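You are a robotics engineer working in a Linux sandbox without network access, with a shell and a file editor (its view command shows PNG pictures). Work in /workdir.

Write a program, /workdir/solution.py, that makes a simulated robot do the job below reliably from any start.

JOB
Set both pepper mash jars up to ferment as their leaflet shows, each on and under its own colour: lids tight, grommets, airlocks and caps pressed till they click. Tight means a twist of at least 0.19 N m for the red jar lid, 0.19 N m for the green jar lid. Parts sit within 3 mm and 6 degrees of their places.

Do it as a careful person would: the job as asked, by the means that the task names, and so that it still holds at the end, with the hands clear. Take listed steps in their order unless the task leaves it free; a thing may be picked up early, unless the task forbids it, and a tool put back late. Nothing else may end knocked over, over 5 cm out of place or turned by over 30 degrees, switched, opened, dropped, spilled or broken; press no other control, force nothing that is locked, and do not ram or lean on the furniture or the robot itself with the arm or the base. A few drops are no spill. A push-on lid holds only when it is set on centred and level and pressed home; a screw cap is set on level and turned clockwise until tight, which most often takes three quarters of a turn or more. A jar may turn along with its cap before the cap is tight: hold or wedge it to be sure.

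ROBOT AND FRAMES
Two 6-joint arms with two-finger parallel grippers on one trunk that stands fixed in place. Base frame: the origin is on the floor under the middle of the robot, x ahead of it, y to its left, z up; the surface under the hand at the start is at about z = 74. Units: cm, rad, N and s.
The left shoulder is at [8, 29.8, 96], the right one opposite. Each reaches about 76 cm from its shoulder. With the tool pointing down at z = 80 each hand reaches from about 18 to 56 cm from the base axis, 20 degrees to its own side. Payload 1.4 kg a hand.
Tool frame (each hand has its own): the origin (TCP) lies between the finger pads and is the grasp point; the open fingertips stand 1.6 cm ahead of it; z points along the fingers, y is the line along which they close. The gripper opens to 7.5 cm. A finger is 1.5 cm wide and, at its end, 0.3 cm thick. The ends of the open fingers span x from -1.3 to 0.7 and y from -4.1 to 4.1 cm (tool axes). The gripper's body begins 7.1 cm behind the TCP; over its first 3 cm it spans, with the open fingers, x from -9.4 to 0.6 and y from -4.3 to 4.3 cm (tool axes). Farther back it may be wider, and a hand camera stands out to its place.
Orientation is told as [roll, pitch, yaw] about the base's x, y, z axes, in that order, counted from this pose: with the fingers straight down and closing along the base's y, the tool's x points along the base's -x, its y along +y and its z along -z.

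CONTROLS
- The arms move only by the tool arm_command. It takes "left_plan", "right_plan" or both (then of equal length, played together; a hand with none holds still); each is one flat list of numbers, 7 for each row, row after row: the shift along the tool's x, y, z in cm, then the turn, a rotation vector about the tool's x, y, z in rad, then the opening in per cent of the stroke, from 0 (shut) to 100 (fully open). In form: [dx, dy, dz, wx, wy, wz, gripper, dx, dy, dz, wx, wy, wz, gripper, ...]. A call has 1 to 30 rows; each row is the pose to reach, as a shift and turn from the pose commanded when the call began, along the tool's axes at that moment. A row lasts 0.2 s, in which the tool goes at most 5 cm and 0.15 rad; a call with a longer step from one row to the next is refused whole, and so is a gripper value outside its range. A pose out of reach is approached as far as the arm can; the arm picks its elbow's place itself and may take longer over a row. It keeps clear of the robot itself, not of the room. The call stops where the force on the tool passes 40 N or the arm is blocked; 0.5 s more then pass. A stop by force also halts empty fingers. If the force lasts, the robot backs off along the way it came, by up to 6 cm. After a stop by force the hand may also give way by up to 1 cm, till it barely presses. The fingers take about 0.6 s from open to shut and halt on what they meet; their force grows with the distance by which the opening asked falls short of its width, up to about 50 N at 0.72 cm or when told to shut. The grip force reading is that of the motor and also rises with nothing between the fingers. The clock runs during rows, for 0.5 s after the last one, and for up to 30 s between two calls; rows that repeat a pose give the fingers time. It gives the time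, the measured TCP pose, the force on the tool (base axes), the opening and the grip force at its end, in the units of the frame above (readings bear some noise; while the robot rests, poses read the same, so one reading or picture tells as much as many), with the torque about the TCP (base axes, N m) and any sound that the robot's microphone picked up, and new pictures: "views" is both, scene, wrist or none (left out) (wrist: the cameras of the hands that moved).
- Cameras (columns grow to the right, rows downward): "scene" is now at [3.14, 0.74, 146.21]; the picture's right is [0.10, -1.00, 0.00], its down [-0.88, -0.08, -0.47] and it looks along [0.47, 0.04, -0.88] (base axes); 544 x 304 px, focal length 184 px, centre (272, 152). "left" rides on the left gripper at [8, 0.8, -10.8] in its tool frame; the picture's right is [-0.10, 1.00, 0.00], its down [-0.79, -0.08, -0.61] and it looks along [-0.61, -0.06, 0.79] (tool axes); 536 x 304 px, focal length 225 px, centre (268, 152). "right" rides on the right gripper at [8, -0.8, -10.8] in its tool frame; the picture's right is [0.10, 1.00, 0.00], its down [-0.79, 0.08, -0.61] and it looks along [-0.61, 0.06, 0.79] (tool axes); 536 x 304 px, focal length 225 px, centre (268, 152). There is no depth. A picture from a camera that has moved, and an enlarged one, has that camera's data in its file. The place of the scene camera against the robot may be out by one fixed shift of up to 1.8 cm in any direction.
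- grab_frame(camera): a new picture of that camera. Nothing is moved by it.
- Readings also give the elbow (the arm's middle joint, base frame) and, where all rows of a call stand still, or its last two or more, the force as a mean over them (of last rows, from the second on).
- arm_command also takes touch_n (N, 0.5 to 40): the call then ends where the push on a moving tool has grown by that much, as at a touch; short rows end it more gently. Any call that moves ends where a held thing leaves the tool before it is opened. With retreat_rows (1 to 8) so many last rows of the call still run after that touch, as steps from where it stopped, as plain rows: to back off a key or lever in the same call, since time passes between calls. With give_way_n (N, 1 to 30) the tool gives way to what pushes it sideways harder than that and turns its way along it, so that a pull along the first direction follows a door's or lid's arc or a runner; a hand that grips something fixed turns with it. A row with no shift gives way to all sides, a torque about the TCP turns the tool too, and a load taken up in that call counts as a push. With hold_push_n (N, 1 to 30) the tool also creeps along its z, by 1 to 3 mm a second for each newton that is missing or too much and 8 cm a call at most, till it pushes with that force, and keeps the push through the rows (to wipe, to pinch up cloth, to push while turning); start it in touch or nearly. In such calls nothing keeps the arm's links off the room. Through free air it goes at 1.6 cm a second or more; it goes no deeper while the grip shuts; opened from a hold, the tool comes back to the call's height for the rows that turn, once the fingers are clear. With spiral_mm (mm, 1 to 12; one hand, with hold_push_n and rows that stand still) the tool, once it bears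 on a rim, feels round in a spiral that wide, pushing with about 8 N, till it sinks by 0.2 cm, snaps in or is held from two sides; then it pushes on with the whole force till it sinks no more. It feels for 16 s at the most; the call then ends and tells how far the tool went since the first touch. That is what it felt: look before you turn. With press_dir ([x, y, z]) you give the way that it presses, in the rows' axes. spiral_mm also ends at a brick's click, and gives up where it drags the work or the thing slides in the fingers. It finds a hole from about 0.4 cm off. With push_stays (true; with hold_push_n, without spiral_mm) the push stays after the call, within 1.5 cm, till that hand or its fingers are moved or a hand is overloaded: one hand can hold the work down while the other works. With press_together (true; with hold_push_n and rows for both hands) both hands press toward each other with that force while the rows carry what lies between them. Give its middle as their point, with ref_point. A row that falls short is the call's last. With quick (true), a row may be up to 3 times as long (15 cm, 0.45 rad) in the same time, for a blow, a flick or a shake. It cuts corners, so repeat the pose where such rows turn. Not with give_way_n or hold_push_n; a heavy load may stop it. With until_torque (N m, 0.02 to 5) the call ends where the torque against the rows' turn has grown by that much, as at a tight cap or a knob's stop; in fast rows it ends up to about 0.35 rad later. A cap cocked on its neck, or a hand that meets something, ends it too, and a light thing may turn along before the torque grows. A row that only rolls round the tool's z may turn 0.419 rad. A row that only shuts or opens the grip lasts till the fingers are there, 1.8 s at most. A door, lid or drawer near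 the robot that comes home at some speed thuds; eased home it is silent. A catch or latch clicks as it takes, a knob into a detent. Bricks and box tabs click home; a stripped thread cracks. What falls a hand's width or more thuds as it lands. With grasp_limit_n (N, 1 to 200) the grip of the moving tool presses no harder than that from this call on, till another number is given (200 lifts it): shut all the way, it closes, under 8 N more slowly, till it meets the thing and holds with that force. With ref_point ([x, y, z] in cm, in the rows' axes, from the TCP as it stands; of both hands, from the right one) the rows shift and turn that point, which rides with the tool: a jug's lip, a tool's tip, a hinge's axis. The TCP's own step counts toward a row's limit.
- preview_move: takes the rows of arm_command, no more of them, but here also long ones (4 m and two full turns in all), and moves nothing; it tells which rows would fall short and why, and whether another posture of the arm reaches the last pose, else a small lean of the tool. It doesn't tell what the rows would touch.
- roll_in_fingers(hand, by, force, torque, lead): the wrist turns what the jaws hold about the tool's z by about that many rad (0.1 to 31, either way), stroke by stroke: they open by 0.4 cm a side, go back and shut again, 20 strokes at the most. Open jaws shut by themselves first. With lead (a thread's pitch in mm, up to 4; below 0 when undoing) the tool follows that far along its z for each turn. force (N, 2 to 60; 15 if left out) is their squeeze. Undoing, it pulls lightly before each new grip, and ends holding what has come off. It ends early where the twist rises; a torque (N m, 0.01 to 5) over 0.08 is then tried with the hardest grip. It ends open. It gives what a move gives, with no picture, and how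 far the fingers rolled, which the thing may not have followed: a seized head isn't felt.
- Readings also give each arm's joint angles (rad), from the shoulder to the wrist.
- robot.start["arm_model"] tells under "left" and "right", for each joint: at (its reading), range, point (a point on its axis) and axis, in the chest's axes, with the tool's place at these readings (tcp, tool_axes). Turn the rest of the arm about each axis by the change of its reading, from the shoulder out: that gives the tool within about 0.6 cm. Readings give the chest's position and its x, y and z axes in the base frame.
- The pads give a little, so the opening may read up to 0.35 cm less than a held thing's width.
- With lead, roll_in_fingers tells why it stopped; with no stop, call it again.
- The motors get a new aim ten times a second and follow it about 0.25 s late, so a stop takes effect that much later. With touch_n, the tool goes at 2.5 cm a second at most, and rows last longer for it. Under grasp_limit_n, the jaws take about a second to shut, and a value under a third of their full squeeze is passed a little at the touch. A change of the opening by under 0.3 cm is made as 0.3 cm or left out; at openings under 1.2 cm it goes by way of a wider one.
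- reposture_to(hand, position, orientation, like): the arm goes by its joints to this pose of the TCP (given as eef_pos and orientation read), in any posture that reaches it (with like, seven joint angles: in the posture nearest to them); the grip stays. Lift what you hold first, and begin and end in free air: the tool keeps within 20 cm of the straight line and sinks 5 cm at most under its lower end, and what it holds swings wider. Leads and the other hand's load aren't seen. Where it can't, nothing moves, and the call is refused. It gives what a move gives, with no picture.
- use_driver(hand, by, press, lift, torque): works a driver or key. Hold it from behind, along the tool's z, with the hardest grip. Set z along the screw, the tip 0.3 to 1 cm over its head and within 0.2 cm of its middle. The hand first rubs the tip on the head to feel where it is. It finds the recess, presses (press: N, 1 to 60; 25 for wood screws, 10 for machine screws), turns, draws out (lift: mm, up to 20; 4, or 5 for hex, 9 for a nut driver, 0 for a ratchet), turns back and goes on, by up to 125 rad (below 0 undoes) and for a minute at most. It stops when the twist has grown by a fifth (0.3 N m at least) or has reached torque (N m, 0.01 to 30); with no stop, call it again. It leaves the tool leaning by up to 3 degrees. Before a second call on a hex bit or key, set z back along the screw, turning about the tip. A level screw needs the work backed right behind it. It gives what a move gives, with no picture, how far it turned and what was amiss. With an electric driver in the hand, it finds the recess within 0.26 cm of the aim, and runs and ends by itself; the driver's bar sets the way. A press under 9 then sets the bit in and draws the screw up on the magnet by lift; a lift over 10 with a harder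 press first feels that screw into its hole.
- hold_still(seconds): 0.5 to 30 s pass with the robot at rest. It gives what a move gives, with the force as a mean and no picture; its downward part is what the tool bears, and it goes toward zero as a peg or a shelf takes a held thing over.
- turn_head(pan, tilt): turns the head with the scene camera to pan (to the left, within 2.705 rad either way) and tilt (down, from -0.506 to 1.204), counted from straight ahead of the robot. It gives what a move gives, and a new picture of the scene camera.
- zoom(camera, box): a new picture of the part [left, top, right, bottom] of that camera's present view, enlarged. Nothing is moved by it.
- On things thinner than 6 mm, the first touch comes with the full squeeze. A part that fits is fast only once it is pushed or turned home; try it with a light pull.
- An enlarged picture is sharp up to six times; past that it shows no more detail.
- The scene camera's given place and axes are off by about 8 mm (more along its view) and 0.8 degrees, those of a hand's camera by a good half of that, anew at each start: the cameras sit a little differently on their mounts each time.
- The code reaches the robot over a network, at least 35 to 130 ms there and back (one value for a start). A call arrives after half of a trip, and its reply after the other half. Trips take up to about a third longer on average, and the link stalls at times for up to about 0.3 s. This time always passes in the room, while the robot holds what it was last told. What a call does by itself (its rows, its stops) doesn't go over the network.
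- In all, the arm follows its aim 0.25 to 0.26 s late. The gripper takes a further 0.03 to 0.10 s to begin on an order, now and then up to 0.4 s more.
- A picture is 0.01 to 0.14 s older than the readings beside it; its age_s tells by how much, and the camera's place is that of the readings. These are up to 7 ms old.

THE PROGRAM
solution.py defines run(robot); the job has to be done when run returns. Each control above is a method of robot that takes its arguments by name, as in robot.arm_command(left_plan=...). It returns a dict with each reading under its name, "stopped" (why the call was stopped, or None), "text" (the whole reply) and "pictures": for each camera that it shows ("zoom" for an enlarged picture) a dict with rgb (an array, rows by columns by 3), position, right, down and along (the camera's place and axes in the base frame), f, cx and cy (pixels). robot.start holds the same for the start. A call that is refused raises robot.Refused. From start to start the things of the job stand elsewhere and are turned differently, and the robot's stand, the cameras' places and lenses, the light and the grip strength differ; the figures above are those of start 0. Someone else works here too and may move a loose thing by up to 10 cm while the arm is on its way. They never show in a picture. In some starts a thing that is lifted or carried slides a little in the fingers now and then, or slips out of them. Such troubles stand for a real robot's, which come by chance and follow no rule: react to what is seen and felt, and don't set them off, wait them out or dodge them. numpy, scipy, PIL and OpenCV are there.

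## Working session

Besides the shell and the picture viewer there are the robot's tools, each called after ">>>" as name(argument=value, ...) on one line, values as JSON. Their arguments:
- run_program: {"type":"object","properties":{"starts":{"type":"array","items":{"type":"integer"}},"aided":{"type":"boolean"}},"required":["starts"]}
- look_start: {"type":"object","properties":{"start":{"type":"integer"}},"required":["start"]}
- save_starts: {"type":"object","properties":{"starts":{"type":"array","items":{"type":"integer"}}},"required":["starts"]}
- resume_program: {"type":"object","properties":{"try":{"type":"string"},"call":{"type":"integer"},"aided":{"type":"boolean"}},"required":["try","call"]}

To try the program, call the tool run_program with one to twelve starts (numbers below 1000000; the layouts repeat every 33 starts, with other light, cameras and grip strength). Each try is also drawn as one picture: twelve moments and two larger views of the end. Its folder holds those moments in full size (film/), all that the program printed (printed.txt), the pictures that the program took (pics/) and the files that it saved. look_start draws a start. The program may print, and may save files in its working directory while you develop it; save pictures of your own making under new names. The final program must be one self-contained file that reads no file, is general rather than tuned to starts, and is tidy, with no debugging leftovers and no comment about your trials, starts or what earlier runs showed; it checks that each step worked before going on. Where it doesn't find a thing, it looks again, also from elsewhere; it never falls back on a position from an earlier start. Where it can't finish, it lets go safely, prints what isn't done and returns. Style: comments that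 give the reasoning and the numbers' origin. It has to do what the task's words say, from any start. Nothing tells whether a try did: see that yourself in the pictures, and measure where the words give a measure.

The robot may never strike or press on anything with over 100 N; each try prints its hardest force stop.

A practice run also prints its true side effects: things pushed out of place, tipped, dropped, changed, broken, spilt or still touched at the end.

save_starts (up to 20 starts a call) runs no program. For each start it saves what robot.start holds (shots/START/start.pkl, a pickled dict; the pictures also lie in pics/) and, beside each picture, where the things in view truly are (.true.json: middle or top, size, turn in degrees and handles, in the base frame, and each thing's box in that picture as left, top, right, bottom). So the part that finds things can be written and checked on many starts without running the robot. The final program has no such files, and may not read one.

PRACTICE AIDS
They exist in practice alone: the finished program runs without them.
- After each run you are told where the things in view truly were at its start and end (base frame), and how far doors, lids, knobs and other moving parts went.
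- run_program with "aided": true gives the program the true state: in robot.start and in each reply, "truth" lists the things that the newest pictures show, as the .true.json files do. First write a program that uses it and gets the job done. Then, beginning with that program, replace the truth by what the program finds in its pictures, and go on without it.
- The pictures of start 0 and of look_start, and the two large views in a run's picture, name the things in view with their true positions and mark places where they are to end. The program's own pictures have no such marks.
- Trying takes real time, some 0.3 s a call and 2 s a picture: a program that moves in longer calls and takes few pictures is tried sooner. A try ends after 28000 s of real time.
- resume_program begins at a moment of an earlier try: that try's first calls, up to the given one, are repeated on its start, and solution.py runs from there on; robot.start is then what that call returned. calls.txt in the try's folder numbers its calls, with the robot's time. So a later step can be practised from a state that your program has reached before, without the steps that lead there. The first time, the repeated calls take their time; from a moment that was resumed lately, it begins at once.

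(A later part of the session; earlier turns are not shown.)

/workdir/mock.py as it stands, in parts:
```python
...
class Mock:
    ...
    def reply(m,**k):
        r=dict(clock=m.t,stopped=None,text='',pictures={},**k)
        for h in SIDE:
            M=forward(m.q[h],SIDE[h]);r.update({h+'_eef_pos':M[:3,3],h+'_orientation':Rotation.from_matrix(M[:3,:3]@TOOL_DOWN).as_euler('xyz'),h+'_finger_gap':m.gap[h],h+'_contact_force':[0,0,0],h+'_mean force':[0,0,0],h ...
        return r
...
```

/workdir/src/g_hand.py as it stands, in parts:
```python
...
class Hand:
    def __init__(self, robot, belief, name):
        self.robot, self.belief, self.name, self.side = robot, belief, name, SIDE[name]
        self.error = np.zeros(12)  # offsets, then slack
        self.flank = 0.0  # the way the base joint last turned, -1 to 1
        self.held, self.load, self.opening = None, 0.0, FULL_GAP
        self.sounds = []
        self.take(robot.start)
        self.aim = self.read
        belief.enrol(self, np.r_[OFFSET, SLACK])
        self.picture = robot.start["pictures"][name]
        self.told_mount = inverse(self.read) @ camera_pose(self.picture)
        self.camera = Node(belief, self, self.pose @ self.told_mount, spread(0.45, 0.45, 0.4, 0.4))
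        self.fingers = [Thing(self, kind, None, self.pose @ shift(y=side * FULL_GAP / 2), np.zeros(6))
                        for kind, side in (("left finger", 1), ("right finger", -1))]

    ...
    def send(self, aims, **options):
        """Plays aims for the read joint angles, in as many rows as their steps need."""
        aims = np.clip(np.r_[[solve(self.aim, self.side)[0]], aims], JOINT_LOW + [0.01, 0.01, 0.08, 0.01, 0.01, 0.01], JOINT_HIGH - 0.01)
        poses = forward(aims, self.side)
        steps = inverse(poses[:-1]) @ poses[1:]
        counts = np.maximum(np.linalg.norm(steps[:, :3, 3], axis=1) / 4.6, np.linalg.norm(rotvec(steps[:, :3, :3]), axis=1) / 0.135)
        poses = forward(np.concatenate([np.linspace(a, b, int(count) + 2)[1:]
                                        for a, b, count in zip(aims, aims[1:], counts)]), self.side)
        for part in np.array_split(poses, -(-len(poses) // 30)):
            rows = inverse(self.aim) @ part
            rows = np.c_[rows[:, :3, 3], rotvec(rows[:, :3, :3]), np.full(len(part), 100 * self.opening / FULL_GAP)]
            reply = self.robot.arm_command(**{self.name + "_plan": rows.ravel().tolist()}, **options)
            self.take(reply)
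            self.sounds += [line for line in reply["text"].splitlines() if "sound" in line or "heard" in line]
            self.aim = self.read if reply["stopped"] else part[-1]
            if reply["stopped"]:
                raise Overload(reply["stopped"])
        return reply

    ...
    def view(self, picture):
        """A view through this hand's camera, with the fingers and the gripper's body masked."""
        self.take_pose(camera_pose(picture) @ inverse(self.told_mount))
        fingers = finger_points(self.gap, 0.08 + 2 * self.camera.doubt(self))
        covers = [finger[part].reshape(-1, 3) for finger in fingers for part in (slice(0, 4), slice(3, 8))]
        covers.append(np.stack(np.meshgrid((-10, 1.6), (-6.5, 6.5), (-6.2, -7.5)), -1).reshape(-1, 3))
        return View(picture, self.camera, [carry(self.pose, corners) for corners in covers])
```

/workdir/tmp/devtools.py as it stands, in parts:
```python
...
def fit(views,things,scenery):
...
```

```bash
cd /workdir && cat src/h_bench.py src/i_grips.py src/j_job.py
```

```text
# ---------------------------------------------------------------------------
# The bench: what stands where, how to look at it, and how to get about without touching it
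# ---------------------------------------------------------------------------

# Balls that stand for an arm, by pictures of it: link (see links()), centre and radius.
BALLS = ([(0, (0, 0, z), 4.8) for z in (11, 17, 22)] + [(1, (0, 0, 0), 5.8)]
         + [(1, (-1, 0, z), 4.8) for z in (6, 11, 16, 21)] + [(2, (0, 0, 0), 4.6)]
         + [(2, (x, 0, WRIST_LINK), 3.8) for x in (0, -4, -7.5)]
         + [(4, (-HAND_CRANK, 0, z), 3.3) for z in (-11, -14)]
         + [(4, (x, y, -8.2), 1.9) for x in (-7.9, -4.4, -0.9) for y in (-3, 0, 3)]
         + [(4, (x, 0, -12.3), 1.2) for x in (1, 3.5, 6)] + [(4, (8.7, 0, -11.7), 2.4)])
RADII = np.array([radius for _, _, radius in BALLS])
FAR = 4.0  # distances are of no interest beyond this

PARTS = ([("leaflet", None), ("stand", None), ("rack", None), ("rack", None)]
         + [(kind, colour) for kind in ("lid", "cap", "jar", "grommet", "airlock") for colour in ("red", "green")]
         + [("weight", None), ("weight", None), ("bell", None), ("bell", None)])  # the surest finds first


def balls(q, side):
    frames = links(q, side)
    return np.stack([(frames[link] @ np.r_[centre, 1.0])[..., :3] for link, centre, _ in BALLS], -2)


def parked(hand):
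    """High and to the side, where an arm hides nothing from the scene camera."""
    return tool_pose((24, 32 * hand.side - 1, 113), 0.0, np.radians(38))


class Trouble(Exception):
    """A step went wrong in a way that calls for a new look at the table."""


class Bench:
    def __init__(self, robot):
        self.robot, self.belief = robot, Belief()
        self.hands = [Hand(robot, self.belief, name) for name in SIDE]
        # The scene camera's error along the table is booked on the table and all that is on it.
        self.table = Node(self.belief, None, np.eye(4), spread(0.9, 0.1, 0.05, 0.7))
        self.parts = [Thing(self.table, kind, colour, np.eye(4), np.zeros(6)) for kind, colour in PARTS]
        self.known = []
        self.random = np.random.default_rng(0)
        for hand in self.hands:
            fit([hand.view(robot.start["pictures"][hand.name])], hand.fingers, [])
            hand.glide(parked(hand), speed=15)
        picture = robot.turn_head(pan=0.13, tilt=0.98)["pictures"]["scene"]
        self.camera = Node(self.belief, self.table, camera_pose(picture), spread(0.01, 0.8, 0.7, 0.01))
        self.overview = View(picture, self.camera)
        self.extent = table_extent(self.overview)
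        self.furnish()
        self.survey()

    def furnish(self):
        """A wall runs along the table's left and far edges, and a fridge stands at its right."""
        (near, right), (far, left) = self.extent
        SHAPES["top"] = Shape(boxes=[np.array([(near, right, 0), (far, left, TABLE_Z)])])
        SHAPES["walls"] = Shape(boxes=np.array([[(-99, left + 0.5, 0), (199, 199, 199)], [(far, -199, 0), (199, 199, 199)],
                                                [(near - 6, -199, 0), (199, right - 2.5, 87)]]))
        SHAPES["plate"] = Shape(boxes=[np.array([(-30, -42, 80), (16, 42, 89)])])  # the arms stand on it
        self.top, self.walls, self.plate = (Thing(self.table, kind, None, self.table.pose, np.zeros(6))
                                            for kind in ("top", "walls", "plate"))

    def loose(self, part):
        return part.parent is self.table

    def stack(self, thing):
        """The thing, all that it stands on and, but for the stand, all that is fitted to these."""
        under = [thing] if self.loose(thing) else self.stack(thing.parent)
        return under + [part for part in self.known if part.parent is thing and (thing.kind != "stand")] + [thing]

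    def survey(self):
        """Checks all things in an enlarged scene picture and looks for those that are missing."""
        for hand in self.hands:
            self.travel(hand, parked(hand))
        low, high = self.extent
        pixels = self.overview.project(lattice(np.r_[low, TABLE_Z], np.r_[high, TABLE_Z + 9]))
        size = np.array([self.overview.width, self.overview.height])
        tile = size // 4
        counts = np.minimum(np.ceil(np.ptp(pixels, axis=0) / tile).astype(int), 4)
        corner = np.clip((pixels.min(0) + pixels.max(0) - counts * tile) // 2, 0, size - counts * tile).astype(int)
        view = View(stitch([self.robot.zoom(camera="scene", box=np.r_[at, at + tile].tolist())["pictures"]["zoom"]
                            for at in corner + tile * np.array(list(np.ndindex(*counts)))]), self.camera)
        first = not self.known
        for part in filter(self.loose, self.known):
            self.belief.loosen(part, spread(0.3, 0, 0, 3))
        for part, share in fit([view], self.known, self.known).items():
            if share < 0.3 and self.loose(part):
                self.known.remove(part)
        self.find(view)
        if first:
            self.extent = table_extent(view)
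            self.furnish()

    def find(self, view):
        tint, found = tints(view, *self.extent), []
        for part in self.parts:
            if part not in self.known:
                score, pose = locate(view, tint, self.extent, part, self.known, resting_poses(part.kind))
                if score > FOUND:
                    part.put(self.table, pose, spread(0.5, 0.1, 1.0, 3) if part.kind == "leaflet" else spread(0.5, 0.02, 0.2, 5))
                    self.known.append(part)
                    found.append(part)
        fit([view], found, self.known)

    def take_bearings(self, hand):
        """The first picture of a hand's camera may be 3 cm off, so it should show many things."""
        hand.opening = FULL_GAP
        self.travel(hand, tool_pose((30, 5 + 17 * hand.side, 96), -0.3 * hand.side, 0.15))
        picture = self.robot.grab_frame(camera=hand.name)["pictures"][hand.name]
        fit([hand.view(picture)], self.known + hand.fingers, self.known + [self.plate])

    def look(self, hand, *focus, wide=False):
        """Fits an enlarged picture round the things, and with wide the whole picture too."""
        told = hand.picture
        sketch = View(told, hand.camera)
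        pixels = sketch.project(np.concatenate([carry(thing.pose, thing.shape.skin()) for thing in focus]))
        size = np.array([sketch.width, sketch.height])
        border = sketch.scale(focus[0]) * (0.8 + 2 * focus[0].doubt(hand))
        box = np.rint(size * np.clip(((np.ptp(pixels, axis=0) + 2 * border) / size).max(), 0.2, 0.7))
        corner = np.clip((pixels.min(0) + pixels.max(0) - box) // 2, 0, size - box)
        pictures = [self.robot.zoom(camera=hand.name, box=np.r_[corner, corner + box].astype(int).tolist())["pictures"]["zoom"]]
        if wide:
            pictures.append(self.robot.grab_frame(camera=hand.name)["pictures"][hand.name])
        return fit([hand.view(picture) for picture in pictures], self.known + hand.fingers * (hand.gap > 7.4),
                   self.known + [self.plate])

    def clearance(self, hand, q, gap, spare=()):
        """For each set of joint angles the least distance between the arm and anything else.

        The fingers and what they hold may touch the things to spare.
        """
        tips = finger_points(gap).reshape(-1, 3)
        if hand.held:
            tips = np.r_[tips, carry(hand.held.local, hand.held.shape.skin())]
        arm = balls(q, hand.side)
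        points = np.concatenate([arm, carry(forward(q, hand.side), tips)], 1)
        radii = np.r_[RADII, np.zeros(len(tips))]
        other, = (other for other in self.hands if other is not hand)
        theirs = np.r_[balls(other.angles, other.side), [other.pose[:3, 3] - 2 * other.pose[:3, 2]]]
        apart = cdist(arm.reshape(-1, 3), theirs) - np.r_[RADII, 6.0]
        least = np.minimum((apart.min(1).reshape(len(q), -1) - RADII).min(1) - 1.5, FAR)
        for thing in self.known + [self.top, self.walls, self.plate]:
            if thing is not hand.held:
                count = len(RADII) if thing in spare else len(radii)
                rows, columns = np.nonzero(cdist(points[:, :count].reshape(-1, 3), [thing.middle]).reshape(len(q), -1)
                                           < radii[:count] + thing.shape.size + FAR)
                distance = thing.shape.distance(carry(inverse(thing.pose), points[rows, columns])) - radii[columns]
                np.minimum.at(least, rows, distance)
        return least

    def detours(self, hand, start, goal):
        """Ways to the goal as lists of poses: straight, up and over, and then by chance."""
        yield [goal]
        shoulder = YAW_AXIS * [1, hand.side, 1]

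        def moved(pose, height, back):
            towards = unit((shoulder - pose[:3, 3]) * [1, 1, 0])
            return frame(p=back * towards + max(height - pose[2, 3], 0) * UP) @ pose

        for height in range(80, 110, 4):
            for leave, arrive in ((0, 0), (0, 7), (7, 0), (7, 7), (15, 15)):
                yield [moved(start, height, leave), moved(goal, height, arrive), goal]
        lean = np.arccos(np.clip(-start[2, 2], -1, 1))
        for _ in range(300):
            bearing, radius = self.random.uniform(-1.2, 0.4) * hand.side, self.random.uniform(22, 50)
            point = shoulder + (radius * np.cos(bearing), radius * np.sin(bearing), self.random.uniform(-10, 14))
            via = tool_pose(point, bearing + self.random.uniform(-0.4, 0.4), lean if hand.load else self.random.uniform(0.2, 1.0))
            height, back = self.random.uniform(76, 98), self.random.uniform(0, 8)
            yield [moved(start, height, back), via, moved(goal, height, back), goal]

    def travel(self, hand, goal, spare=()):
        """Goes to the goal with room to spare, and the slower the less room there is."""
        start = hand.pose
        if np.linalg.norm(goal - start) < 1.0:
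            return hand.glide(goal)
        gap = max(hand.gap, hand.opening)
        ends, limits = hand.reach(np.array([start, goal]))
        room_at_ends = self.clearance(hand, ends, gap, spare)
        for wish in (2.5, 1.2):
            for corners in self.detours(hand, start, goal):
                legs = [np.linalg.norm(offset_from(b, a, np.zeros(3)) * [1, 1, 1, 22, 22, 22]) for a, b in zip([start] + corners, corners)]
                poses = np.concatenate([between(a, b, np.linspace(0, 1, int(leg) + 2)[1:])
                                        for a, b, leg in zip([start] + corners, corners, legs)])
                q, margin = hand.reach(poses)
                if margin.min() < min(0.06, limits.min() - 0.01):
                    continue
                way = np.concatenate([sum(legs[:i]) + np.linspace(0, leg, int(leg) + 2)[1:] for i, leg in enumerate(legs)])
                room = self.clearance(hand, q, gap, spare)
                needed = np.minimum(room_at_ends[0] + 0.12 * way, room_at_ends[1] + 0.12 * (way[-1] - way)) - 0.25
                if (room > np.minimum(needed, wish)).all():
                    to_corner = np.abs(way[:, None] - np.cumsum([0] + legs)).min(1)
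                    speed = np.minimum(np.minimum(5 + 5 * np.maximum(room, 0), 5 + 3 * to_corner), 14 if hand.load else 21)
                    clock = np.cumsum(np.diff(np.r_[0, way]) / speed)
                    ticks = np.linspace(0, clock[-1], int(clock[-1] / 0.2) + 2)[1:]
                    q = np.r_[[hand.angles], q]
                    return hand.follow(np.stack([np.interp(ticks, np.r_[0, clock], angle) for angle in q.T], 1))
        raise Trouble(f"no free way for the {hand.name} hand")


# ---------------------------------------------------------------------------
# Choosing a hand and a grip that suit both the part's place and its goal
# ---------------------------------------------------------------------------

PINCH = np.array([0.15, 0.0, 1.15])  # the point of the tool that goes on a part's axis

# The width between the pads, and how high over the table the fingertips are when they pick
# the part up. They stay clear of the lid under a grommet and of the shoulders of a jar.
GRIPS = {"jar": (4.84, 7.65), "weight": (1.44, 1.05), "lid": (5.56, 0.35), "grommet": (2.38, 0.72),
         "airlock": (3.25, 0.45), "bell": (2.22, 1.9), "cap": (3.94, 0.35)}
AIRLOCK_WAIST = 4.6  # the middle of its barrel
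SPINS = np.radians(np.arange(0, 360, 6))


def opening_for(part):
    return min(GRIPS[part.kind][0] + 1.7, FULL_GAP)


def leans_for(part):
    """The angles between the fingers and the part's axis that are tried."""
    if part.kind == "airlock":  # it lies, so 90 degrees is straight from above
        return np.radians(np.r_[np.arange(45, 156, 5), -np.arange(45, 156, 5)])
    return np.radians(np.arange(0, 81, 5))


def holds(part, leans):
    """The tool's poses in the part's frame."""
    poses = tool_pose(np.zeros(3), 0.0, leans)
    poses[:, :3, 3] = -poses[:, :3, :3] @ PINCH
    tips = carry(poses, finger_points(0).reshape(-1, 3))
    if part.kind == "airlock":
        side = np.sign(leans)
        poses[:, 0, 3] += side * (SHAPES["airlock"].high[0] - GRIPS["airlock"][1] - (side[:, None] * tips[..., 0]).max(1))
        poses[:, 2, 3] += AIRLOCK_WAIST
    else:
        poses[:, 2, 3] += GRIPS[part.kind][1] - tips[..., 2].min(1)
    return poses


def spun(pose, spins):
    return pose @ frame(turn(2, spins))


def stances(part, pose, leans):
    """The part's pose turned about its axis in each way that it can be held: lean, spin, 4, 4."""
    if abs(pose[2, 2]) > 0.7:
        return np.broadcast_to(spun(pose, SPINS), (len(leans), len(SPINS), 4, 4))
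    level = np.arctan2(-pose[2, 1], -pose[2, 0])  # its x then points down, and the fingers close level
    return spun(pose, level + np.pi * (leans < 0)[:, None] + np.radians([0, -10, 10]))


def ease(bench, hand, part, tools, spare, limit=600):
    """How well the arm takes each of the tool poses: 1 is with ease, under 0 not at all."""
    flat = tools.reshape(-1, 4, 4)
    q, margin = hand.reach(flat)
    # Past the limits, the wrist should not be bent far aside and the fingers should close level.
    score = np.minimum((margin - 0.04) / 0.25, 1) - 0.15 * (q[:, 4] - np.pi / 2) ** 2 - 0.02 * q[:, 5] ** 2 - np.abs(flat[:, 2, 1])
    chosen = np.flatnonzero(score > 0)
    for some in np.array_split(chosen, len(chosen) // limit + 1) if len(chosen) else ():
        room = bench.clearance(hand, q[some], opening_for(part), spare)
        score[some] = np.where(room > 0.15, score[some] * (np.minimum(room / 1.5, 1) * 0.9 + 0.1 * room / FAR), room - 0.15)
    return score.reshape(tools.shape[:-2])


def liking(part, leans):
    """A moderate lean shows the camera most and loads the wrist least."""
    best = np.radians(62 if part.kind == "airlock" else 25)
    return 1 - 0.25 * np.minimum((leans - best) ** 2, 2)


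def seat_ease(bench, hand, part, host, seat, leans, hold):
    """The ease of each lean and spin at the part's seat and just above it."""
    spare = bench.stack(host)
    scores = [ease(bench, hand, part, stances(part, shift(z=up) @ seat, leans) @ hold[:, None], spare) for up in (0.0, 3.0)]
    score = np.minimum(*scores)
    if part.kind == "lid":  # it is turned on at once, clockwise
        score = np.min([np.roll(score, steps, 1) for steps in range(7)], 0)
    if part.kind == "airlock":  # steeper, the fingers cover its mouth; flatter, the lid hides the grommet
        score[(leans < np.radians(44)) | (leans > np.radians(76))] = -1
    return score


def free_spots(bench, part):
    """Poses in which the part could be put down on the table."""
    low, high = bench.extent
    points = level_grid(low + 7, high - 6, 5.0).reshape(-1, 3) + UP
    for other in bench.known:
        if other is not part:
            points = points[other.shape.distance(carry(inverse(other.pose), points)) > part.shape.size + 1.0]
    poses = resting_poses(part.kind)[::3 if part.kind == "airlock" else 99]
    return (frame(p=points * [1, 1, 0])[:, None] @ poses).reshape(-1, 4, 4)


def plan_move(bench, part, host, seat):
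    """Gives a hand, its pose in the part's frame, and where to put the part down first, if at all."""
    leans = leans_for(part)
    hold, liked = holds(part, leans), liking(part, leans)
    spare = [part, bench.top]
    tools = stances(part, part.pose, leans) @ hold[:, None]
    picks = np.array([ease(bench, hand, part, tools, spare) for hand in bench.hands])
    seats = np.array([seat_ease(bench, hand, part, host, seat, leans, hold) for hand in bench.hands])
    if part.kind == "jar":  # square, so it fits its pocket in four ways only
        onward = np.max([np.roll(seats, quarter * len(SPINS) // 4, 2) for quarter in range(4)], 0)
    else:
        onward = seats.max(2, keepdims=True)

    def joint(a, b):
        return np.where(np.minimum(a, b) > 0, 0.8 * np.minimum(a, b) + 0.2 * np.maximum(a, b), 0)

    score, spot = joint(picks, onward) * liked[:, None], None
    if score.max() < 0.4:
        spots = free_spots(bench, part)
        there = np.array([stances(part, pose, leans) @ hold[:, None] for pose in spots])[:, :, ::1 if part.kind == "airlock" else 3]
        there = np.stack([ease(bench, hand, part, there[:, :, :1] if part.kind == "airlock" else there, spare).max(2)
                          for hand in bench.hands], 1)
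        first = joint(picks.max(2), there)
        second = (joint(there, seats.max(2)) * liked).max((1, 2))
        # Where no one stop will do, any stop that gives the next plan much choice is a gain.
        worth = joint(first.max((1, 2)), second + 0.02 * (there > 0.3).mean((1, 2))) * np.where(second > 0, 0.6, 0.01)
        best = np.argmax(worth)
        if worth[best] > score.max():
            score, spot = joint(picks, there[best][..., None]), spots[best]
    if score.max() <= 0:
        raise Trouble(f"the {part.name} is out of reach")
    side, lean, spin = np.unravel_index(np.argmax(score), score.shape)
    plan_move.last = (score.max(), np.degrees(leans[lean]), picks.max(), seats.max())
    return bench.hands[side], inverse(part.pose) @ tools[lean, spin], spot


# ---------------------------------------------------------------------------
# The job
# ---------------------------------------------------------------------------

# The leaflet's steps: the part, what it goes on, and the height of its bottom over that
# thing's bottom where it first can touch and where it is home.
STEPS = [("jar", "stand", 3.13, POCKET_FLOOR), ("weight", "jar", 9.15, 5.7), ("lid", "jar", 9.15, 7.7),
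         ("grommet", "lid", 1.73, 1.21), ("airlock", "grommet", 1.5, -0.17), ("bell", "airlock", 6.7, 2.8),
         ("cap", "airlock", 6.7, 5.4)]
SEEN = 0.25  # the least share of met edges for a thing that is where it is thought to be


class Seat:
    """The place of one part."""

    def __init__(self, kind, colour, host, mouth, home):
        self.kind, self.colour, self.host, self.mouth, self.home = kind, colour, host, mouth, home
        self.centre = shift(POCKET_X * (1 if colour == "green" else -1), POCKET_Y) if kind == "jar" else np.eye(4)

    def at(self, height):
        return self.host.pose @ self.centre @ shift(z=height)

    def miss(self, part):
        """The part's distance from the seat's axis, its height in the host, and its tilt in degrees."""
        pose = inverse(self.at(0)) @ part.pose
        return np.hypot(*pose[:2, 3]), pose[2, 3], np.degrees(np.arccos(min(pose[2, 2], 1.0)))


def lookout(bench, hand, grip):
    """A pose back from the grip that shows the part, with the fingers higher than any loose jar."""
    poses = np.array([shift(z=up) @ grip @ shift(z=-back) for back in (7, 10, 13, 16) for up in (0, 2, 4, 6)])
    q, margin = hand.reach(poses)
    room = bench.clearance(hand, q, hand.opening)
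    score = np.minimum(margin / 0.15, 1) + np.minimum(room / 2.5, 1) + np.minimum(poses[:, 2, 3] - 86, 0) / 6
    score -= np.linalg.norm(poses[:, :3, 3] - grip[:3, 3], axis=1) / 50 + 9 * ((margin < 0.03) | (room < 0.3))
    return poses[np.argmax(score)]


def pick_up(bench, hand, part, hold):
    if part.doubt(hand) > 1.2:
        bench.take_bearings(hand)
    hand.opening = opening_for(part)
    bench.travel(hand, lookout(bench, hand, part.pose @ hold))
    bench.belief.loosen(part, spread(0.15, 0, 0, 2))
    if bench.look(hand, part, wide=True).get(part, 0) < SEEN:
        raise Trouble(f"the {part.name} is not where it was")
    bench.travel(hand, shift(z=0.6) @ part.pose @ hold @ shift(z=-0.6), [bench.top])
    if bench.look(hand, part).get(part, 0) < SEEN:
        raise Trouble(f"the {part.name} is not where it was")
    hand.glide(part.pose @ hold, speed=3)
    hand.settle(part.pose @ hold, PINCH, level=0.13, upright=0.13, tries=3)
    hand.grip(0, 50)
    if abs(hand.gap - GRIPS[part.kind][0] + 0.1) > 0.45:
        raise Trouble(f"the fingers missed the {part.name}")
    centred = inverse(hand.pose) @ part.pose
    centred[1, 3] -= carry(centred, part.pivot)[1]
    part.put(hand, hand.pose @ centred, np.r_[0.15, 0.05, 0.15, np.radians([1.5, 2.5, 1.5])])
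    hand.held, hand.load = part, 2.0 * (part.kind == "jar")
    hand.glide(shift(z=2.5) @ hand.pose, speed=5)
    bench.look(hand, part)


def let_go(bench, hand, parent, sigma):
    part = hand.held
    pose = part.pose
    hand.grip(hand.gap + 1.3)
    hand.held, hand.load = None, 0.0
    part.put(parent, pose, sigma)


def withdraw(bench, hand):
    hand.glide(shift(z=2.0) @ hand.pose @ shift(z=-1.5), speed=6)


def put_down(bench, hand, part, spot):
    tools = stances(part, spot, np.array([-part.local[0, 2]]))[0] @ inverse(part.local)
    tool = tools[np.argmax(ease(bench, hand, part, tools, [bench.top]))]
    bench.travel(hand, shift(z=2.0) @ tool)
    hand.glide(shift(z=-0.05) @ tool, speed=3)
    let_go(bench, hand, bench.table, np.zeros(6))
    part.put(bench.table, tool @ inverse(hand.pose) @ part.pose, spread(0.3, 0.02, 0.2, 6))
    withdraw(bench, hand)
```

```bash
cd /workdir && cat tmp/devtools.py tmp/e3.py tmp/e2.py mock.py ov.py mk.sh ex.sh py
```

```text
import pickle,time,os
from PIL import Image,ImageDraw
np.set_printoptions(precision=2,suppress=True,linewidth=200)
KIND={'jar stand':'stand','airlock rack':'rack','jar lid':'lid','grommet':'grommet','airlock cap':'cap','airlock bell':'bell','glass weight':'weight','mash jar':'jar','airlock':'airlock','airlock leaflet':'leaflet'}
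def true_list(ts):
    out=[]
    for t in ts:
        n=t['name'];col=None
        for c in ('red','green','white'):
            if n.startswith(c+' '): n=n[len(c)+1:];col=c if c!='white' else None
        k=KIND[n];R=turn(2,np.radians(t['yaw']))
        if k=='leaflet':
            R=turn(2,np.radians(wrap(t['yaw']+90,180)));P=frame(R@turn(1,np.radians(30)),np.r_[t['centre'][:2],74]-R[:,0]*9.65)
        elif t['tilt']>45:
            R=R@turn(1,-np.pi/2);P=frame(R,np.array(t['centre'])-R@SHAPES[k].middle)
        else: P=frame(R,[t['centre'][0],t['centre'][1],t['foot_top_z'][0]])
        out.append((k,col,P))
    return out
def draw(view,things,scale=2,gam=0.6,others=None):
    im=Image.fromarray((255*(view.rgb/255.)**gam).astype(np.uint8)).resize((int(view.width*scale),int(view.height*scale)),Image.BICUBIC);d=ImageDraw.Draw(im)
    for t in things:
        l,_=visible_edges(view,t,things if others is None else others,6/view.scale(t))
        for u in (view.project(carry(t.pose,l))+0.5)*scale: d.ellipse([u[0]-1,u[1]-1,u[0]+.5,u[1]+.5],fill='yellow')
    for c in cv2.findContours(view.covered,cv2.RETR_LIST,cv2.CHAIN_APPROX_SIMPLE)[0]:
        if len(c)>2: d.polygon([tuple(u) for u in (c[:,0]+.5)*scale],outline='cyan')
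    return im
def TP(p,yaw=0,tilt=0): return tool_pose(p,np.radians(yaw),np.radians(tilt))
class Fake:
    def __init__(s,start): s.start=start
def fake_bench(start,T,extent=None):
    b=Bench.__new__(Bench);b.robot=Fake(start);b.belief=Belief();b.hands=[Hand(b.robot,b.belief,n) for n in SIDE];b.table=Node(b.belief,None,np.eye(4),np.zeros(6));b.random=np.random.default_rng(0)
    b.parts=b.known=[Thing(b.table,k,c,P,spread(.1,.02,.1,1)) for k,c,P in T];b.extent=extent;b.furnish()
    for h in b.hands: h.take_pose(parked(h));h.aim=h.read
    return b
LOGF=[None]
def log(*a):
    if LOGF[0] is None: LOGF[0]=open('log.txt','w')
    print(*[round(float(x),2) if isinstance(x,(float,np.floating)) else x for x in a],file=LOGF[0],flush=True)
class Spy:
    """Wraps the robot: keeps the newest truth, logs unusual lines."""
    def __init__(s,robot):
        s.r=robot;s.start=robot.start;s.last=robot.start;s.clock=0;s.calls=0;SPY[0]=s
        import sys,types
        m=sys.modules['dev']=types.ModuleType('dev');m.__dict__.update(globals())
        for v in globals().values():
            if isinstance(v,type) and v.__module__==Spy.__init__.__globals__['__name__']: v.__module__='dev'
    def __reduce_ex__(s,p): return (Fake,(None,))
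    def __getattr__(s,n):
        f=getattr(s.r,n)
        def g(**k):
            r=f(**k);s.calls+=1
            if 'clock' in r: s.last=r;s.clock=r['clock']
            if isinstance(r.get('truth'),list): s.now=r['truth']
            if r.get('heard'): log('   [%.0f] heard'%s.clock,r['heard'])
            if r.get('stopped'): log('   [%.0f] STOP'%s.clock,r['stopped'])
            return r
        return g
SPY=[None]
def truth_of(thing,now=None):
    c=[]
    for t in now or getattr(SPY[0],'now',[]):
        n=t['name'];col=None
        for x in ('red','green','white'):
            if n.startswith(x+' '): n=n[len(x)+1:];col=x if x!='white' else None
        if KIND[n]==thing.kind and col==thing.colour: c.append(t)
    return min(c,key=lambda t:np.linalg.norm(t['centre']-thing.middle)) if c else None
_fit=fit;NV=[0]
def fit(views,things,scenery):
    if not SPY[0]: return _fit(views,things,scenery)
    import gzip
    NV[0]+=1;os.makedirs('ov',exist_ok=True);sm=[v.__dict__.pop('smooth') for v in views]
    with gzip.open('ov/%03d.pkl'%NV[0],'wb',1) as f: pickle.dump((views,things,scenery,getattr(SPY[0],'now',[])),f)
    for v,x in zip(views,sm): v.smooth=x
    m=_fit(views,things,scenery)
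    draw(views[0],things,1 if views[0].width>600 else 1.5,others=scenery).save('ov/%03d.jpg'%NV[0],quality=85)
    return m
def load_fit(run,n):
    import gzip
    views,things,scenery,now=pickle.load(gzip.open(f'runs/{run}/ov/{n:03d}.pkl'))
    for v in views: v.smooth=cv2.GaussianBlur(v.rgb.astype(np.float32),(0,0),.8)
    return views,things,scenery,now
_send=Hand.send
def send(s,aims,**o):
    a0,r0=solve(s.aim,s.side)[0],s.read_angles
    try: return _send(s,aims,**o)
    finally:
        if SPY[0]:
            r=SPY[0].last
            with open('moves.pkl','ab') as f: pickle.dump(dict(t=SPY[0].clock,n=NV[0],side=s.side,a0=a0,r0=r0,aims=np.array(aims),read=s.read_angles,F=r[s.name+'_contact_force'],M=r[s.name+'_moment'],held=s.held and s.held.kind,gap=s.gap,who=[f.name for f in __import__('traceback').extract_stack()[-4:-1]]),f)
Hand.send=send
def load_moves(run):
    f=open(f'runs/{run}/moves.pkl','rb');o=[]
    while f.peek(1): o.append(pickle.load(f))
    return o
def run(robot):
    robot=Spy(robot);b=Bench(robot);log('known',len(b.known),b.extent)
    stand=b.parts[1];got={}
    def rep(tag,hand,part,seat,m=None):
        d=(inverse(seat.at(0))@part.pose);e=part.middle-seat.at(0)[:3,3];tp,th=truth_of(part),truth_of(seat.host);s=''
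        if tp and th:
            o=carry(frame(turn(2,np.radians(th['yaw']))),seat.centre[:3,3]);s='true d %s z %.2f tilt %s/%s'%((np.array(tp['centre'])-th['centre']-o)[:2],tp['foot_top_z'][0]-th['foot_top_z'][0],tp['tilt'],th['tilt'])
        log('  %s #%d t%.0f est d %s z %.2f tilt %.1f | %s'%(tag,NV[0],robot.clock,e[:2],d[2,3],seat.miss(part)[2],s),'' if m is None else 'met %.2f %.2f'%(m.get(part,-1),m.get(seat.host,-1)),'F',robot.last[hand.name+'_contact_force'])
    for kind,hk,mouth,home in STEPS[:1]:
        for col in ('red','green'):
            host=stand if hk=='stand' else got[hk,col];seat=Seat(kind,col,host,mouth,home)
            for tries in range(4):
                ps=[p for p in b.known if p.kind==kind and p.colour in (col,None) and b.loose(p)]
                part=min(ps,key=lambda p:np.linalg.norm(p.middle-seat.at(0)[:3,3]))
                hand,hold,spot=plan_move(b,part,host,seat.at(home));log(part.name,hand.name,plan_move.last,spot is not None)
                other=[h for h in b.hands if h is not hand][0];b.travel(other,parked(other))
                try: pick_up(b,hand,part,hold)
                except Trouble as e: log(e);b.survey();continue
                log('  #%d gap'%NV[0],hand.gap,'inhand',offset_from(part.local,inverse(hold),part.pivot)*[1,1,1,57,57,57])
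                if spot is None: break
                put_down(b,hand,part,spot)
            spare=b.stack(host)
            S=SPINS if kind!='jar' else np.arange(4)*np.pi/2
            sc=np.minimum(*[ease(b,hand,part,spun(seat.at(z),S)@inverse(part.local),spare) for z in (home,mouth+1.5)])
            if kind=='lid': sc=np.min([np.roll(sc,k) for k in range(7)],0)
            spin=S[np.argmax(sc)];T=lambda z,s=0:spun(seat.at(z),spin+s)@inverse(part.local);bot=lambda:part.local[:3,3]
            b.travel(hand,T(mouth+1.6));b.belief.loosen(part,spread(.1,.1,1,1));rep('hover',hand,part,seat,b.look(hand,part,host,wide=True))
            hand.glide(T(mouth+.35),speed=3);rep('near',hand,part,seat,b.look(hand,part,host))
            ok=hand.settle(T(mouth+.35),bot());rep('settled %d'%ok,hand,part,seat,b.look(hand,part,host))
            hand.glide(T(mouth+1.6),speed=3);put_down(b,hand,part,free_spots(b,part)[np.argmin(np.linalg.norm(free_spots(b,part)[:,:2,3]-(45,15*hand.side),axis=1))]);continue
            low={'weight':8.15,'bell':5.05}.get(kind,home-.1)
            hand.glide(T(low),speed=1.5);b.belief.loosen(host if kind=='jar' else got['jar',col],spread(.07,0,.5,1));b.belief.loosen(part,spread(.05,.05,1,1));rep('down',hand,part,seat,b.look(hand,part,host))
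            if kind in ('grommet','airlock','cap'):
                f0=0
                for f in (4,8,12,16,20,25,30):
                    q=hand.reach(T(home))[0];lead=np.sign(torques(q,hand.side,bot(),-UP))
                    hand.follow(np.tile(q,(3,1)),push=np.linspace(f0,f,4)[1:],at=bot(),lead=lead);f0=f;b.belief.loosen(hand,np.r_[np.zeros(6),SLACK*2]);b.belief.loosen(part,spread(.05,.05,1,1))
                    rep('press %d %s'%(f,(hand.trail*1000).round()),hand,part,seat,b.look(hand,part,host))
                    if hand.sounds: log(hand.sounds);hand.sounds=[];break
                hand.follow(np.tile(hand.angles,(3,1)),push=np.linspace(f0,0,4)[1:],at=bot())
            if kind=='lid':
                tot=0;done=False
                for stroke in range(14):
                    for k in range(3):
                        a=-np.radians(12)*(k+np.arange(1,4)/3);z=seat.miss(part)[1]
                        hand.follow(hand.reach(T(z,a))[0],push=8,at=bot());tot+=12
                        r=robot.last;M=np.array(r[hand.name+'_moment'])+np.cross((hand.pose[:3,3]-part.middle)/100,r[hand.name+'_contact_force'])
                        if k==2 or abs(M[2])>.12: log('   turn',tot,'Mz %.2f'%M[2],r[hand.name+'_contact_force'],(hand.trail*1000).round(),'z %.2f'%seat.miss(part)[1])
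                        if abs(M[2])>.4: done=True;break
                    hand.follow(np.tile(hand.angles,(2,1)),push=[4,0],at=bot())
                    b.belief.loosen(part,spread(.05,.05,1,1));rep('stroke',hand,part,seat,b.look(hand,part,host));ts=truth_of(stand);log('   yaws',[t and t['yaw'] for t in (truth_of(part),truth_of(host),ts)])
                    if done or stroke==13: break
                    hand.grip(7.5);z=seat.miss(part)[1];hand.follow(hand.reach(T(z+.05,np.radians(np.linspace(-36,0,6)[1:])))[0]);hand.settle(T(z),bot(),.12,.15,2);hand.grip(0,50)
            let_go(b,hand,host,spread(.1,.2,2,1))
            if kind in ('weight','bell'): part.put(host,seat.at(home),spread(.2,.4,2,1))
            withdraw(b,hand);rep('left',hand,part,seat,b.look(hand,part,host));got[kind,col]=part
DRAW=True
def run(robot):
    robot=Spy(robot);b=Bench(robot);print('known',len(b.known),b.extent)
    stand=b.parts[1];got={}
    def rep(tag,hand,part,seat,m=None):
        d=(inverse(seat.at(0))@part.pose);e=part.middle-seat.at(0)[:3,3];tp,th=truth_of(robot,part),truth_of(robot,seat.host);s=''
        if tp and th:
            o=carry(frame(turn(2,np.radians(th['yaw']))),seat.centre[:3,3]);s='true d %s z %.2f tilt %s/%s'%((np.array(tp['centre'])-th['centre']-o)[:2],tp['foot_top_z'][0]-th['foot_top_z'][0],tp['tilt'],th['tilt'])
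        print('  %s #%d t%.0f est d %s z %.2f tilt %.1f | %s'%(tag,NV[0],robot.clock,e[:2],d[2,3],seat.miss(part)[2],s),'' if m is None else 'met %.2f %.2f'%(m.get(part,-1),m.get(seat.host,-1)),'F',robot.last[hand.name+'_contact_force'])
    for kind,hk,mouth,home in STEPS:
        for col in ('red',):
            host=stand if hk=='stand' else got[hk,col];seat=Seat(kind,col,host,mouth,home)
            for tries in range(4):
                ps=[p for p in b.known if p.kind==kind and p.colour in (col,None) and b.loose(p)]
                part=min(ps,key=lambda p:np.linalg.norm(p.middle-seat.at(0)[:3,3]))
                hand,hold,spot=plan_move(b,part,host,seat.at(home));print(part.name,hand.name,plan_move.last,spot is not None)
                other=[h for h in b.hands if h is not hand][0];b.travel(other,parked(other))
                try: pick_up(b,hand,part,hold)
                except Trouble as e: print(e);b.survey();continue
                print('  #%d gap'%NV[0],hand.gap,'inhand',offset_from(part.local,inverse(hold),part.pivot)*[1,1,1,57,57,57])
                if spot is None: break
                put_down(b,hand,part,spot)
            spare=b.stack(host)
            S=SPINS if kind!='jar' else np.arange(4)*np.pi/2
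            sc=np.minimum(*[ease(b,hand,part,spun(seat.at(z),S)@inverse(part.local),spare) for z in (home,mouth+1.5)])
            if kind=='lid': sc=np.min([np.roll(sc,k) for k in range(7)],0)
            spin=S[np.argmax(sc)];T=lambda z,s=0:spun(seat.at(z),spin+s)@inverse(part.local);bot=lambda:part.local[:3,3]
            b.travel(hand,T(mouth+1.6));b.belief.loosen(part,spread(.1,.1,1,1));rep('hover',hand,part,seat,b.look(hand,part,host,wide=True))
            hand.glide(T(mouth+.35),speed=3);rep('near',hand,part,seat,b.look(hand,part,host))
            ok=hand.settle(T(mouth+.35),bot());rep('settled %d'%ok,hand,part,seat,b.look(hand,part,host))
            low={'weight':8.15,'bell':5.05}.get(kind,home-.1)
            hand.glide(T(low),speed=1.5);b.belief.loosen(host if kind=='jar' else got['jar',col],spread(.07,0,.5,1));b.belief.loosen(part,spread(.05,.05,1,1));rep('down',hand,part,seat,b.look(hand,part,host))
            if kind in ('grommet','airlock','cap'):
                f0=0
                for f in (4,8,12,16,20,25,30):
                    q=hand.reach(T(home))[0];lead=np.sign(torques(q,hand.side,bot(),-UP))
                    hand.follow(np.tile(q,(3,1)),push=np.linspace(f0,f,4)[1:],at=bot(),lead=lead);f0=f;b.belief.loosen(hand,np.r_[np.zeros(6),SLACK*2]);b.belief.loosen(part,spread(.05,.05,1,1))
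                    rep('press %d %s'%(f,(hand.trail*1000).round()),hand,part,seat,b.look(hand,part,host))
                    if hand.sounds: print(hand.sounds);hand.sounds=[];break
                hand.follow(np.tile(hand.angles,(3,1)),push=np.linspace(f0,0,4)[1:],at=bot())
            if kind=='lid':
                tot=0;done=False
                for stroke in range(14):
                    for k in range(3):
                        a=-np.radians(12)*(k+np.arange(1,4)/3);z=seat.miss(part)[1]
                        hand.follow(hand.reach(T(z,a))[0],push=8,at=bot());tot+=12
                        r=robot.last;M=np.array(r[hand.name+'_moment'])+np.cross((hand.pose[:3,3]-part.middle)/100,r[hand.name+'_contact_force'])
                        if k==2 or abs(M[2])>.12: print('   turn',tot,'Mz %.2f'%M[2],r[hand.name+'_contact_force'],(hand.trail*1000).round(),'z %.2f'%seat.miss(part)[1])
                        if abs(M[2])>.4: done=True;break
                    hand.follow(np.tile(hand.angles,(2,1)),push=[4,0],at=bot())
                    b.belief.loosen(part,spread(.05,.05,1,1));rep('stroke',hand,part,seat,b.look(hand,part,host));ts=truth_of(robot,stand);print('   yaws',[t and t['yaw'] for t in (truth_of(robot,part),truth_of(robot,host),ts)])
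                    if done or stroke==13: break
                    hand.grip(7.5);z=seat.miss(part)[1];hand.follow(hand.reach(T(z+.05,np.radians(np.linspace(-36,0,6)[1:])))[0]);hand.settle(T(z),bot(),.12,.15,2);hand.grip(0,50)
            let_go(b,hand,host,spread(.1,.2,2,1))
            if kind in ('weight','bell'): part.put(host,seat.at(home),spread(.2,.4,2,1))
            withdraw(b,hand);rep('left',hand,part,seat,b.look(hand,part,host));got[kind,col]=part
"""Smoke test without the simulator: ./py mock.py START [file]. Ideal arm, logged scene tiles, wrist fits faked."""
import sys,os,runpy,pickle,numpy as np,shutil,time
from scipy.spatial.transform import Rotation
s=int(sys.argv[1]);src=os.path.abspath(sys.argv[2] if sys.argv[2:] else 'solution.py')
name,mos,T=[x for x in pickle.load(open('tmp/scenes.pkl','rb')) if x[0].endswith('start%d'%s)][0]
start=pickle.load(open(f'shots/{s}/start.pkl','rb'))
shutil.rmtree('/tmp/mock',ignore_errors=True);os.makedirs('/tmp/mock');os.chdir('/tmp/mock')
G={'__name__':'sol'};exec(compile(open(src).read(),'solution.py','exec'),G);globals().update({k:v for k,v in G.items() if k[0]!='_' and k not in('s','T','start','name','mos','src')})
import cv2
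class Mock:
    class Refused(Exception): pass
    def __init__(m):
        m.start=start;m.t=0;m.cmd={};m.q={};m.gap={};m.mount={};m.pics=0
        for h in SIDE:
            M=frame(Rotation.from_euler('xyz',start[h+'_orientation']).as_matrix()@TOOL_DOWN,start[h+'_eef_pos']);m.cmd[h]=M;m.q[h]=solve(M,SIDE[h])[0];m.gap[h]=7.5;m.mount[h]=inverse(M)@camera_pose(start['pictures'][h])
    def reply(m,**k):
        r=dict(clock=m.t,stopped=None,text='',pictures={},**k)
        for h in SIDE:
            M=forward(m.q[h],SIDE[h]);r.update({h+'_eef_pos':M[:3,3],h+'_orientation':Rotation.from_matrix(M[:3,:3]@TOOL_DOWN).as_euler('xyz'),h+'_finger_gap':m.gap[h],h+'_contact_force':[0,0,0],h+'_mean force':[0,0,0],h+'_moment':[0,0,0],h+'_grasp_force':0})
        return r
    def arm_command(m,**k):
        n=0
        for h in SIDE:
            if h+'_plan' not in k: continue
            rows=np.reshape(k[h+'_plan'],(-1,7));n=len(rows);assert n<=30;prev=m.cmd[h];base=prev
            for r in rows:
                M=base@frame(rotmat(r[3:6]),r[:3]);d=inverse(prev)@M;assert np.linalg.norm(d[:3,3])<=5 and np.linalg.norm(rotvec(d[:3,:3]))<=.15 and 0<=r[6]<=100,(d,r)
                q,mg=solve(M,SIDE[h]);assert mg>0,'unreachable';m.q[h]=np.clip(m.q[h],q-DEAD_BAND,q+DEAD_BAND);prev=M
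            m.cmd[h]=prev;g=rows[-1,6]*.075
            if g==0 and m.gap[h]>0:
                b=BENCH[0];hand=[x for x in b.hands if x.name==h][0];p=min([p for p in b.known if p.kind in GRIPS],key=lambda p:abs(p.shape.distance(carry(inverse(p.pose),hand.pose[:3,3]))))
                g=min(m.gap[h],GRIPS[p.kind][0]-.1) if p.shape.distance(carry(inverse(p.pose),carry(hand.pose,PINCH)))<0.3 else 0
            m.gap[h]=g
        m.t+=.2*n+.6
        return m.reply(heard='click')
    def hold_still(m,seconds): m.t+=seconds;return m.reply()
    def pic(m,cam,box=None):
        m.pics+=1;m.t+=.1
        if cam=='scene':
            f=mos['f']/4;W,H=544,304;p=dict(mos)
        else:
            C=forward(m.q[cam],SIDE[cam])@m.mount[cam];f=start['pictures'][cam]['f'];W,H=536,304;p=dict(position=C[:3,3],right=C[:3,0],down=C[:3,1],along=C[:3,2])
        l,t,r,b=box or (0,0,W,H);assert 0<=l<r<=W and 0<=t<b<=H,box;k=W/(r-l);p.update(f=f*k,cx=(W/2-l)*k,cy=(H/2-t)*k);p['rgb']=np.full((H,W,3),90,np.uint8)
        if cam=='scene':
            z=p['f']/mos['f'];p['rgb']=cv2.warpAffine(cv2.GaussianBlur(mos['rgb'],(0,0),max(.3/z-.3,.01)),np.array([[z,0,p['cx']-z*mos['cx']+z/2-.5],[0,z,p['cy']-z*mos['cy']+z/2-.5]]),(W,H),borderValue=(90,85,80))
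        return p
    def zoom(m,camera,box): return dict(pictures={'zoom':m.pic(camera,box)})
    def grab_frame(m,camera): return dict(pictures={camera:m.pic(camera)})
    def turn_head(m,pan,tilt): r=m.reply();r['pictures']={'scene':m.pic('scene')};return r
BENCH=[];init=Bench.__init__
def binit(b,*a): BENCH.append(b);init(b,*a)
Bench.__init__=binit
key='_fit' if '_fit' in G else 'fit';real=G[key]
def fake(views,things,scenery,*a,**k):
    if views[0].width>600 and BENCH[0].robot.start is start and M.t<25: return real(views,things,scenery,*a,**k)
    views[0].camera.belief.covariance*=.3;return {t:.8 for t in things}
G[key]=fake;M=Mock();t0=time.time()
try: G['run'](M)
finally: print('sim %.0f s, %d pictures, real %.0f s'%(M.t,M.pics,time.time()-t0))
import sys
from PIL import Image,ImageDraw
from mont import mont
ims=[];run=None
for a in sys.argv[1:]:
    if 'start' in a: run=a;continue
    im=Image.open(f'runs/{run}/ov/{int(a):03d}.jpg');im=im.resize((760,int(760*im.height/im.width)));ImageDraw.Draw(im).text((3,3),run+' #'+a,fill='magenta');ims.append(im)
mont(ims,'tmp/a.png',2)
cat src/*.py tmp/devtools.py > dev.py
cat dev.py $1 | grep -v "^from mont" > solution.py
#!/bin/bash
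PYTHONPATH=/workdir:$PYTHONPATH OMP_NUM_THREADS=1 OPENBLAS_NUM_THREADS=1 exec python3 "$@"
```

```bash
cd /workdir && python3 - <<'E'
s=open('src/h_bench.py').read()
s=s.replace("""        return fit([hand.view(picture) for picture in pictures], self.known + hand.fingers * (hand.gap > 7.4),
                   self.known + [self.plate])""","""        fingers = hand.fingers if hand.gap > 7.4 else []
        return fit([hand.view(picture) for picture in pictures], self.known + fingers, self.known + [self.plate])""")
open('src/h_bench.py','w').write(s)
s=open('src/g_hand.py').read()
s=s.replace("""            self.sounds += [line for line in reply["text"].splitlines() if "sound" in line or "heard" in line]""","""            self.sounds += str(reply.get("heard") or "")""").replace("self.sounds = []",'self.sounds = ""')
open('src/g_hand.py','w').write(s)
E
sh mk.sh; sh ex.sh tmp/e3.py; ./py mock.py 7; cat /tmp/mock/log.txt | grep -v heard | head -30; ls runs | tail
```

```text
sim 68 s, 23 pictures, real 13 s
known 18 (array([ 24.75, -26.5 ]), array([87.5 , 47.25]))
red jar left (np.float64(0.9289330388477223), np.float64(40.0), np.float64(0.9496363235040823), np.float64(0.9998652105151397)) False
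  #7 gap 4.74 inhand [-0. -0.  0. -0. -0.  0.]
  hover #8 t22 est d [ 1.05 -0.35] z 5.87 tilt 2.6 |  met 0.80 0.80 F [0, 0, 0]
  near #9 t24 est d [ 1.06 -0.36] z 4.61 tilt 2.6 |  met 0.80 0.80 F [0, 0, 0]
  settled 0 #10 t30 est d [ 0.99 -0.33] z 4.57 tilt 2.4 |  met 0.80 0.80 F [0, 0, 0]
green jar right (np.float64(0.9996231128180483), np.float64(25.0), np.float64(0.999957080943964), np.float64(0.999945623119867)) False
  #13 gap 4.74 inhand [-0.    0.    0.    0.01 -0.    0.02]
  hover #14 t52 est d [0.59 0.46] z 5.79 tilt 1.9 |  met 0.80 0.80 F [0, 0, 0]
  near #15 t54 est d [0.61 0.47] z 4.54 tilt 1.9 |  met 0.80 0.80 F [0, 0, 0]
  settled 0 #16 t59 est d [0.58 0.45] z 4.53 tilt 1.9 |  met 0.80 0.80 F [0, 0, 0]
010_start7
010_start8
010_start9
011_start11
011_start7
012_start13
012_start4
013_start4
013_start7
013_start8
```

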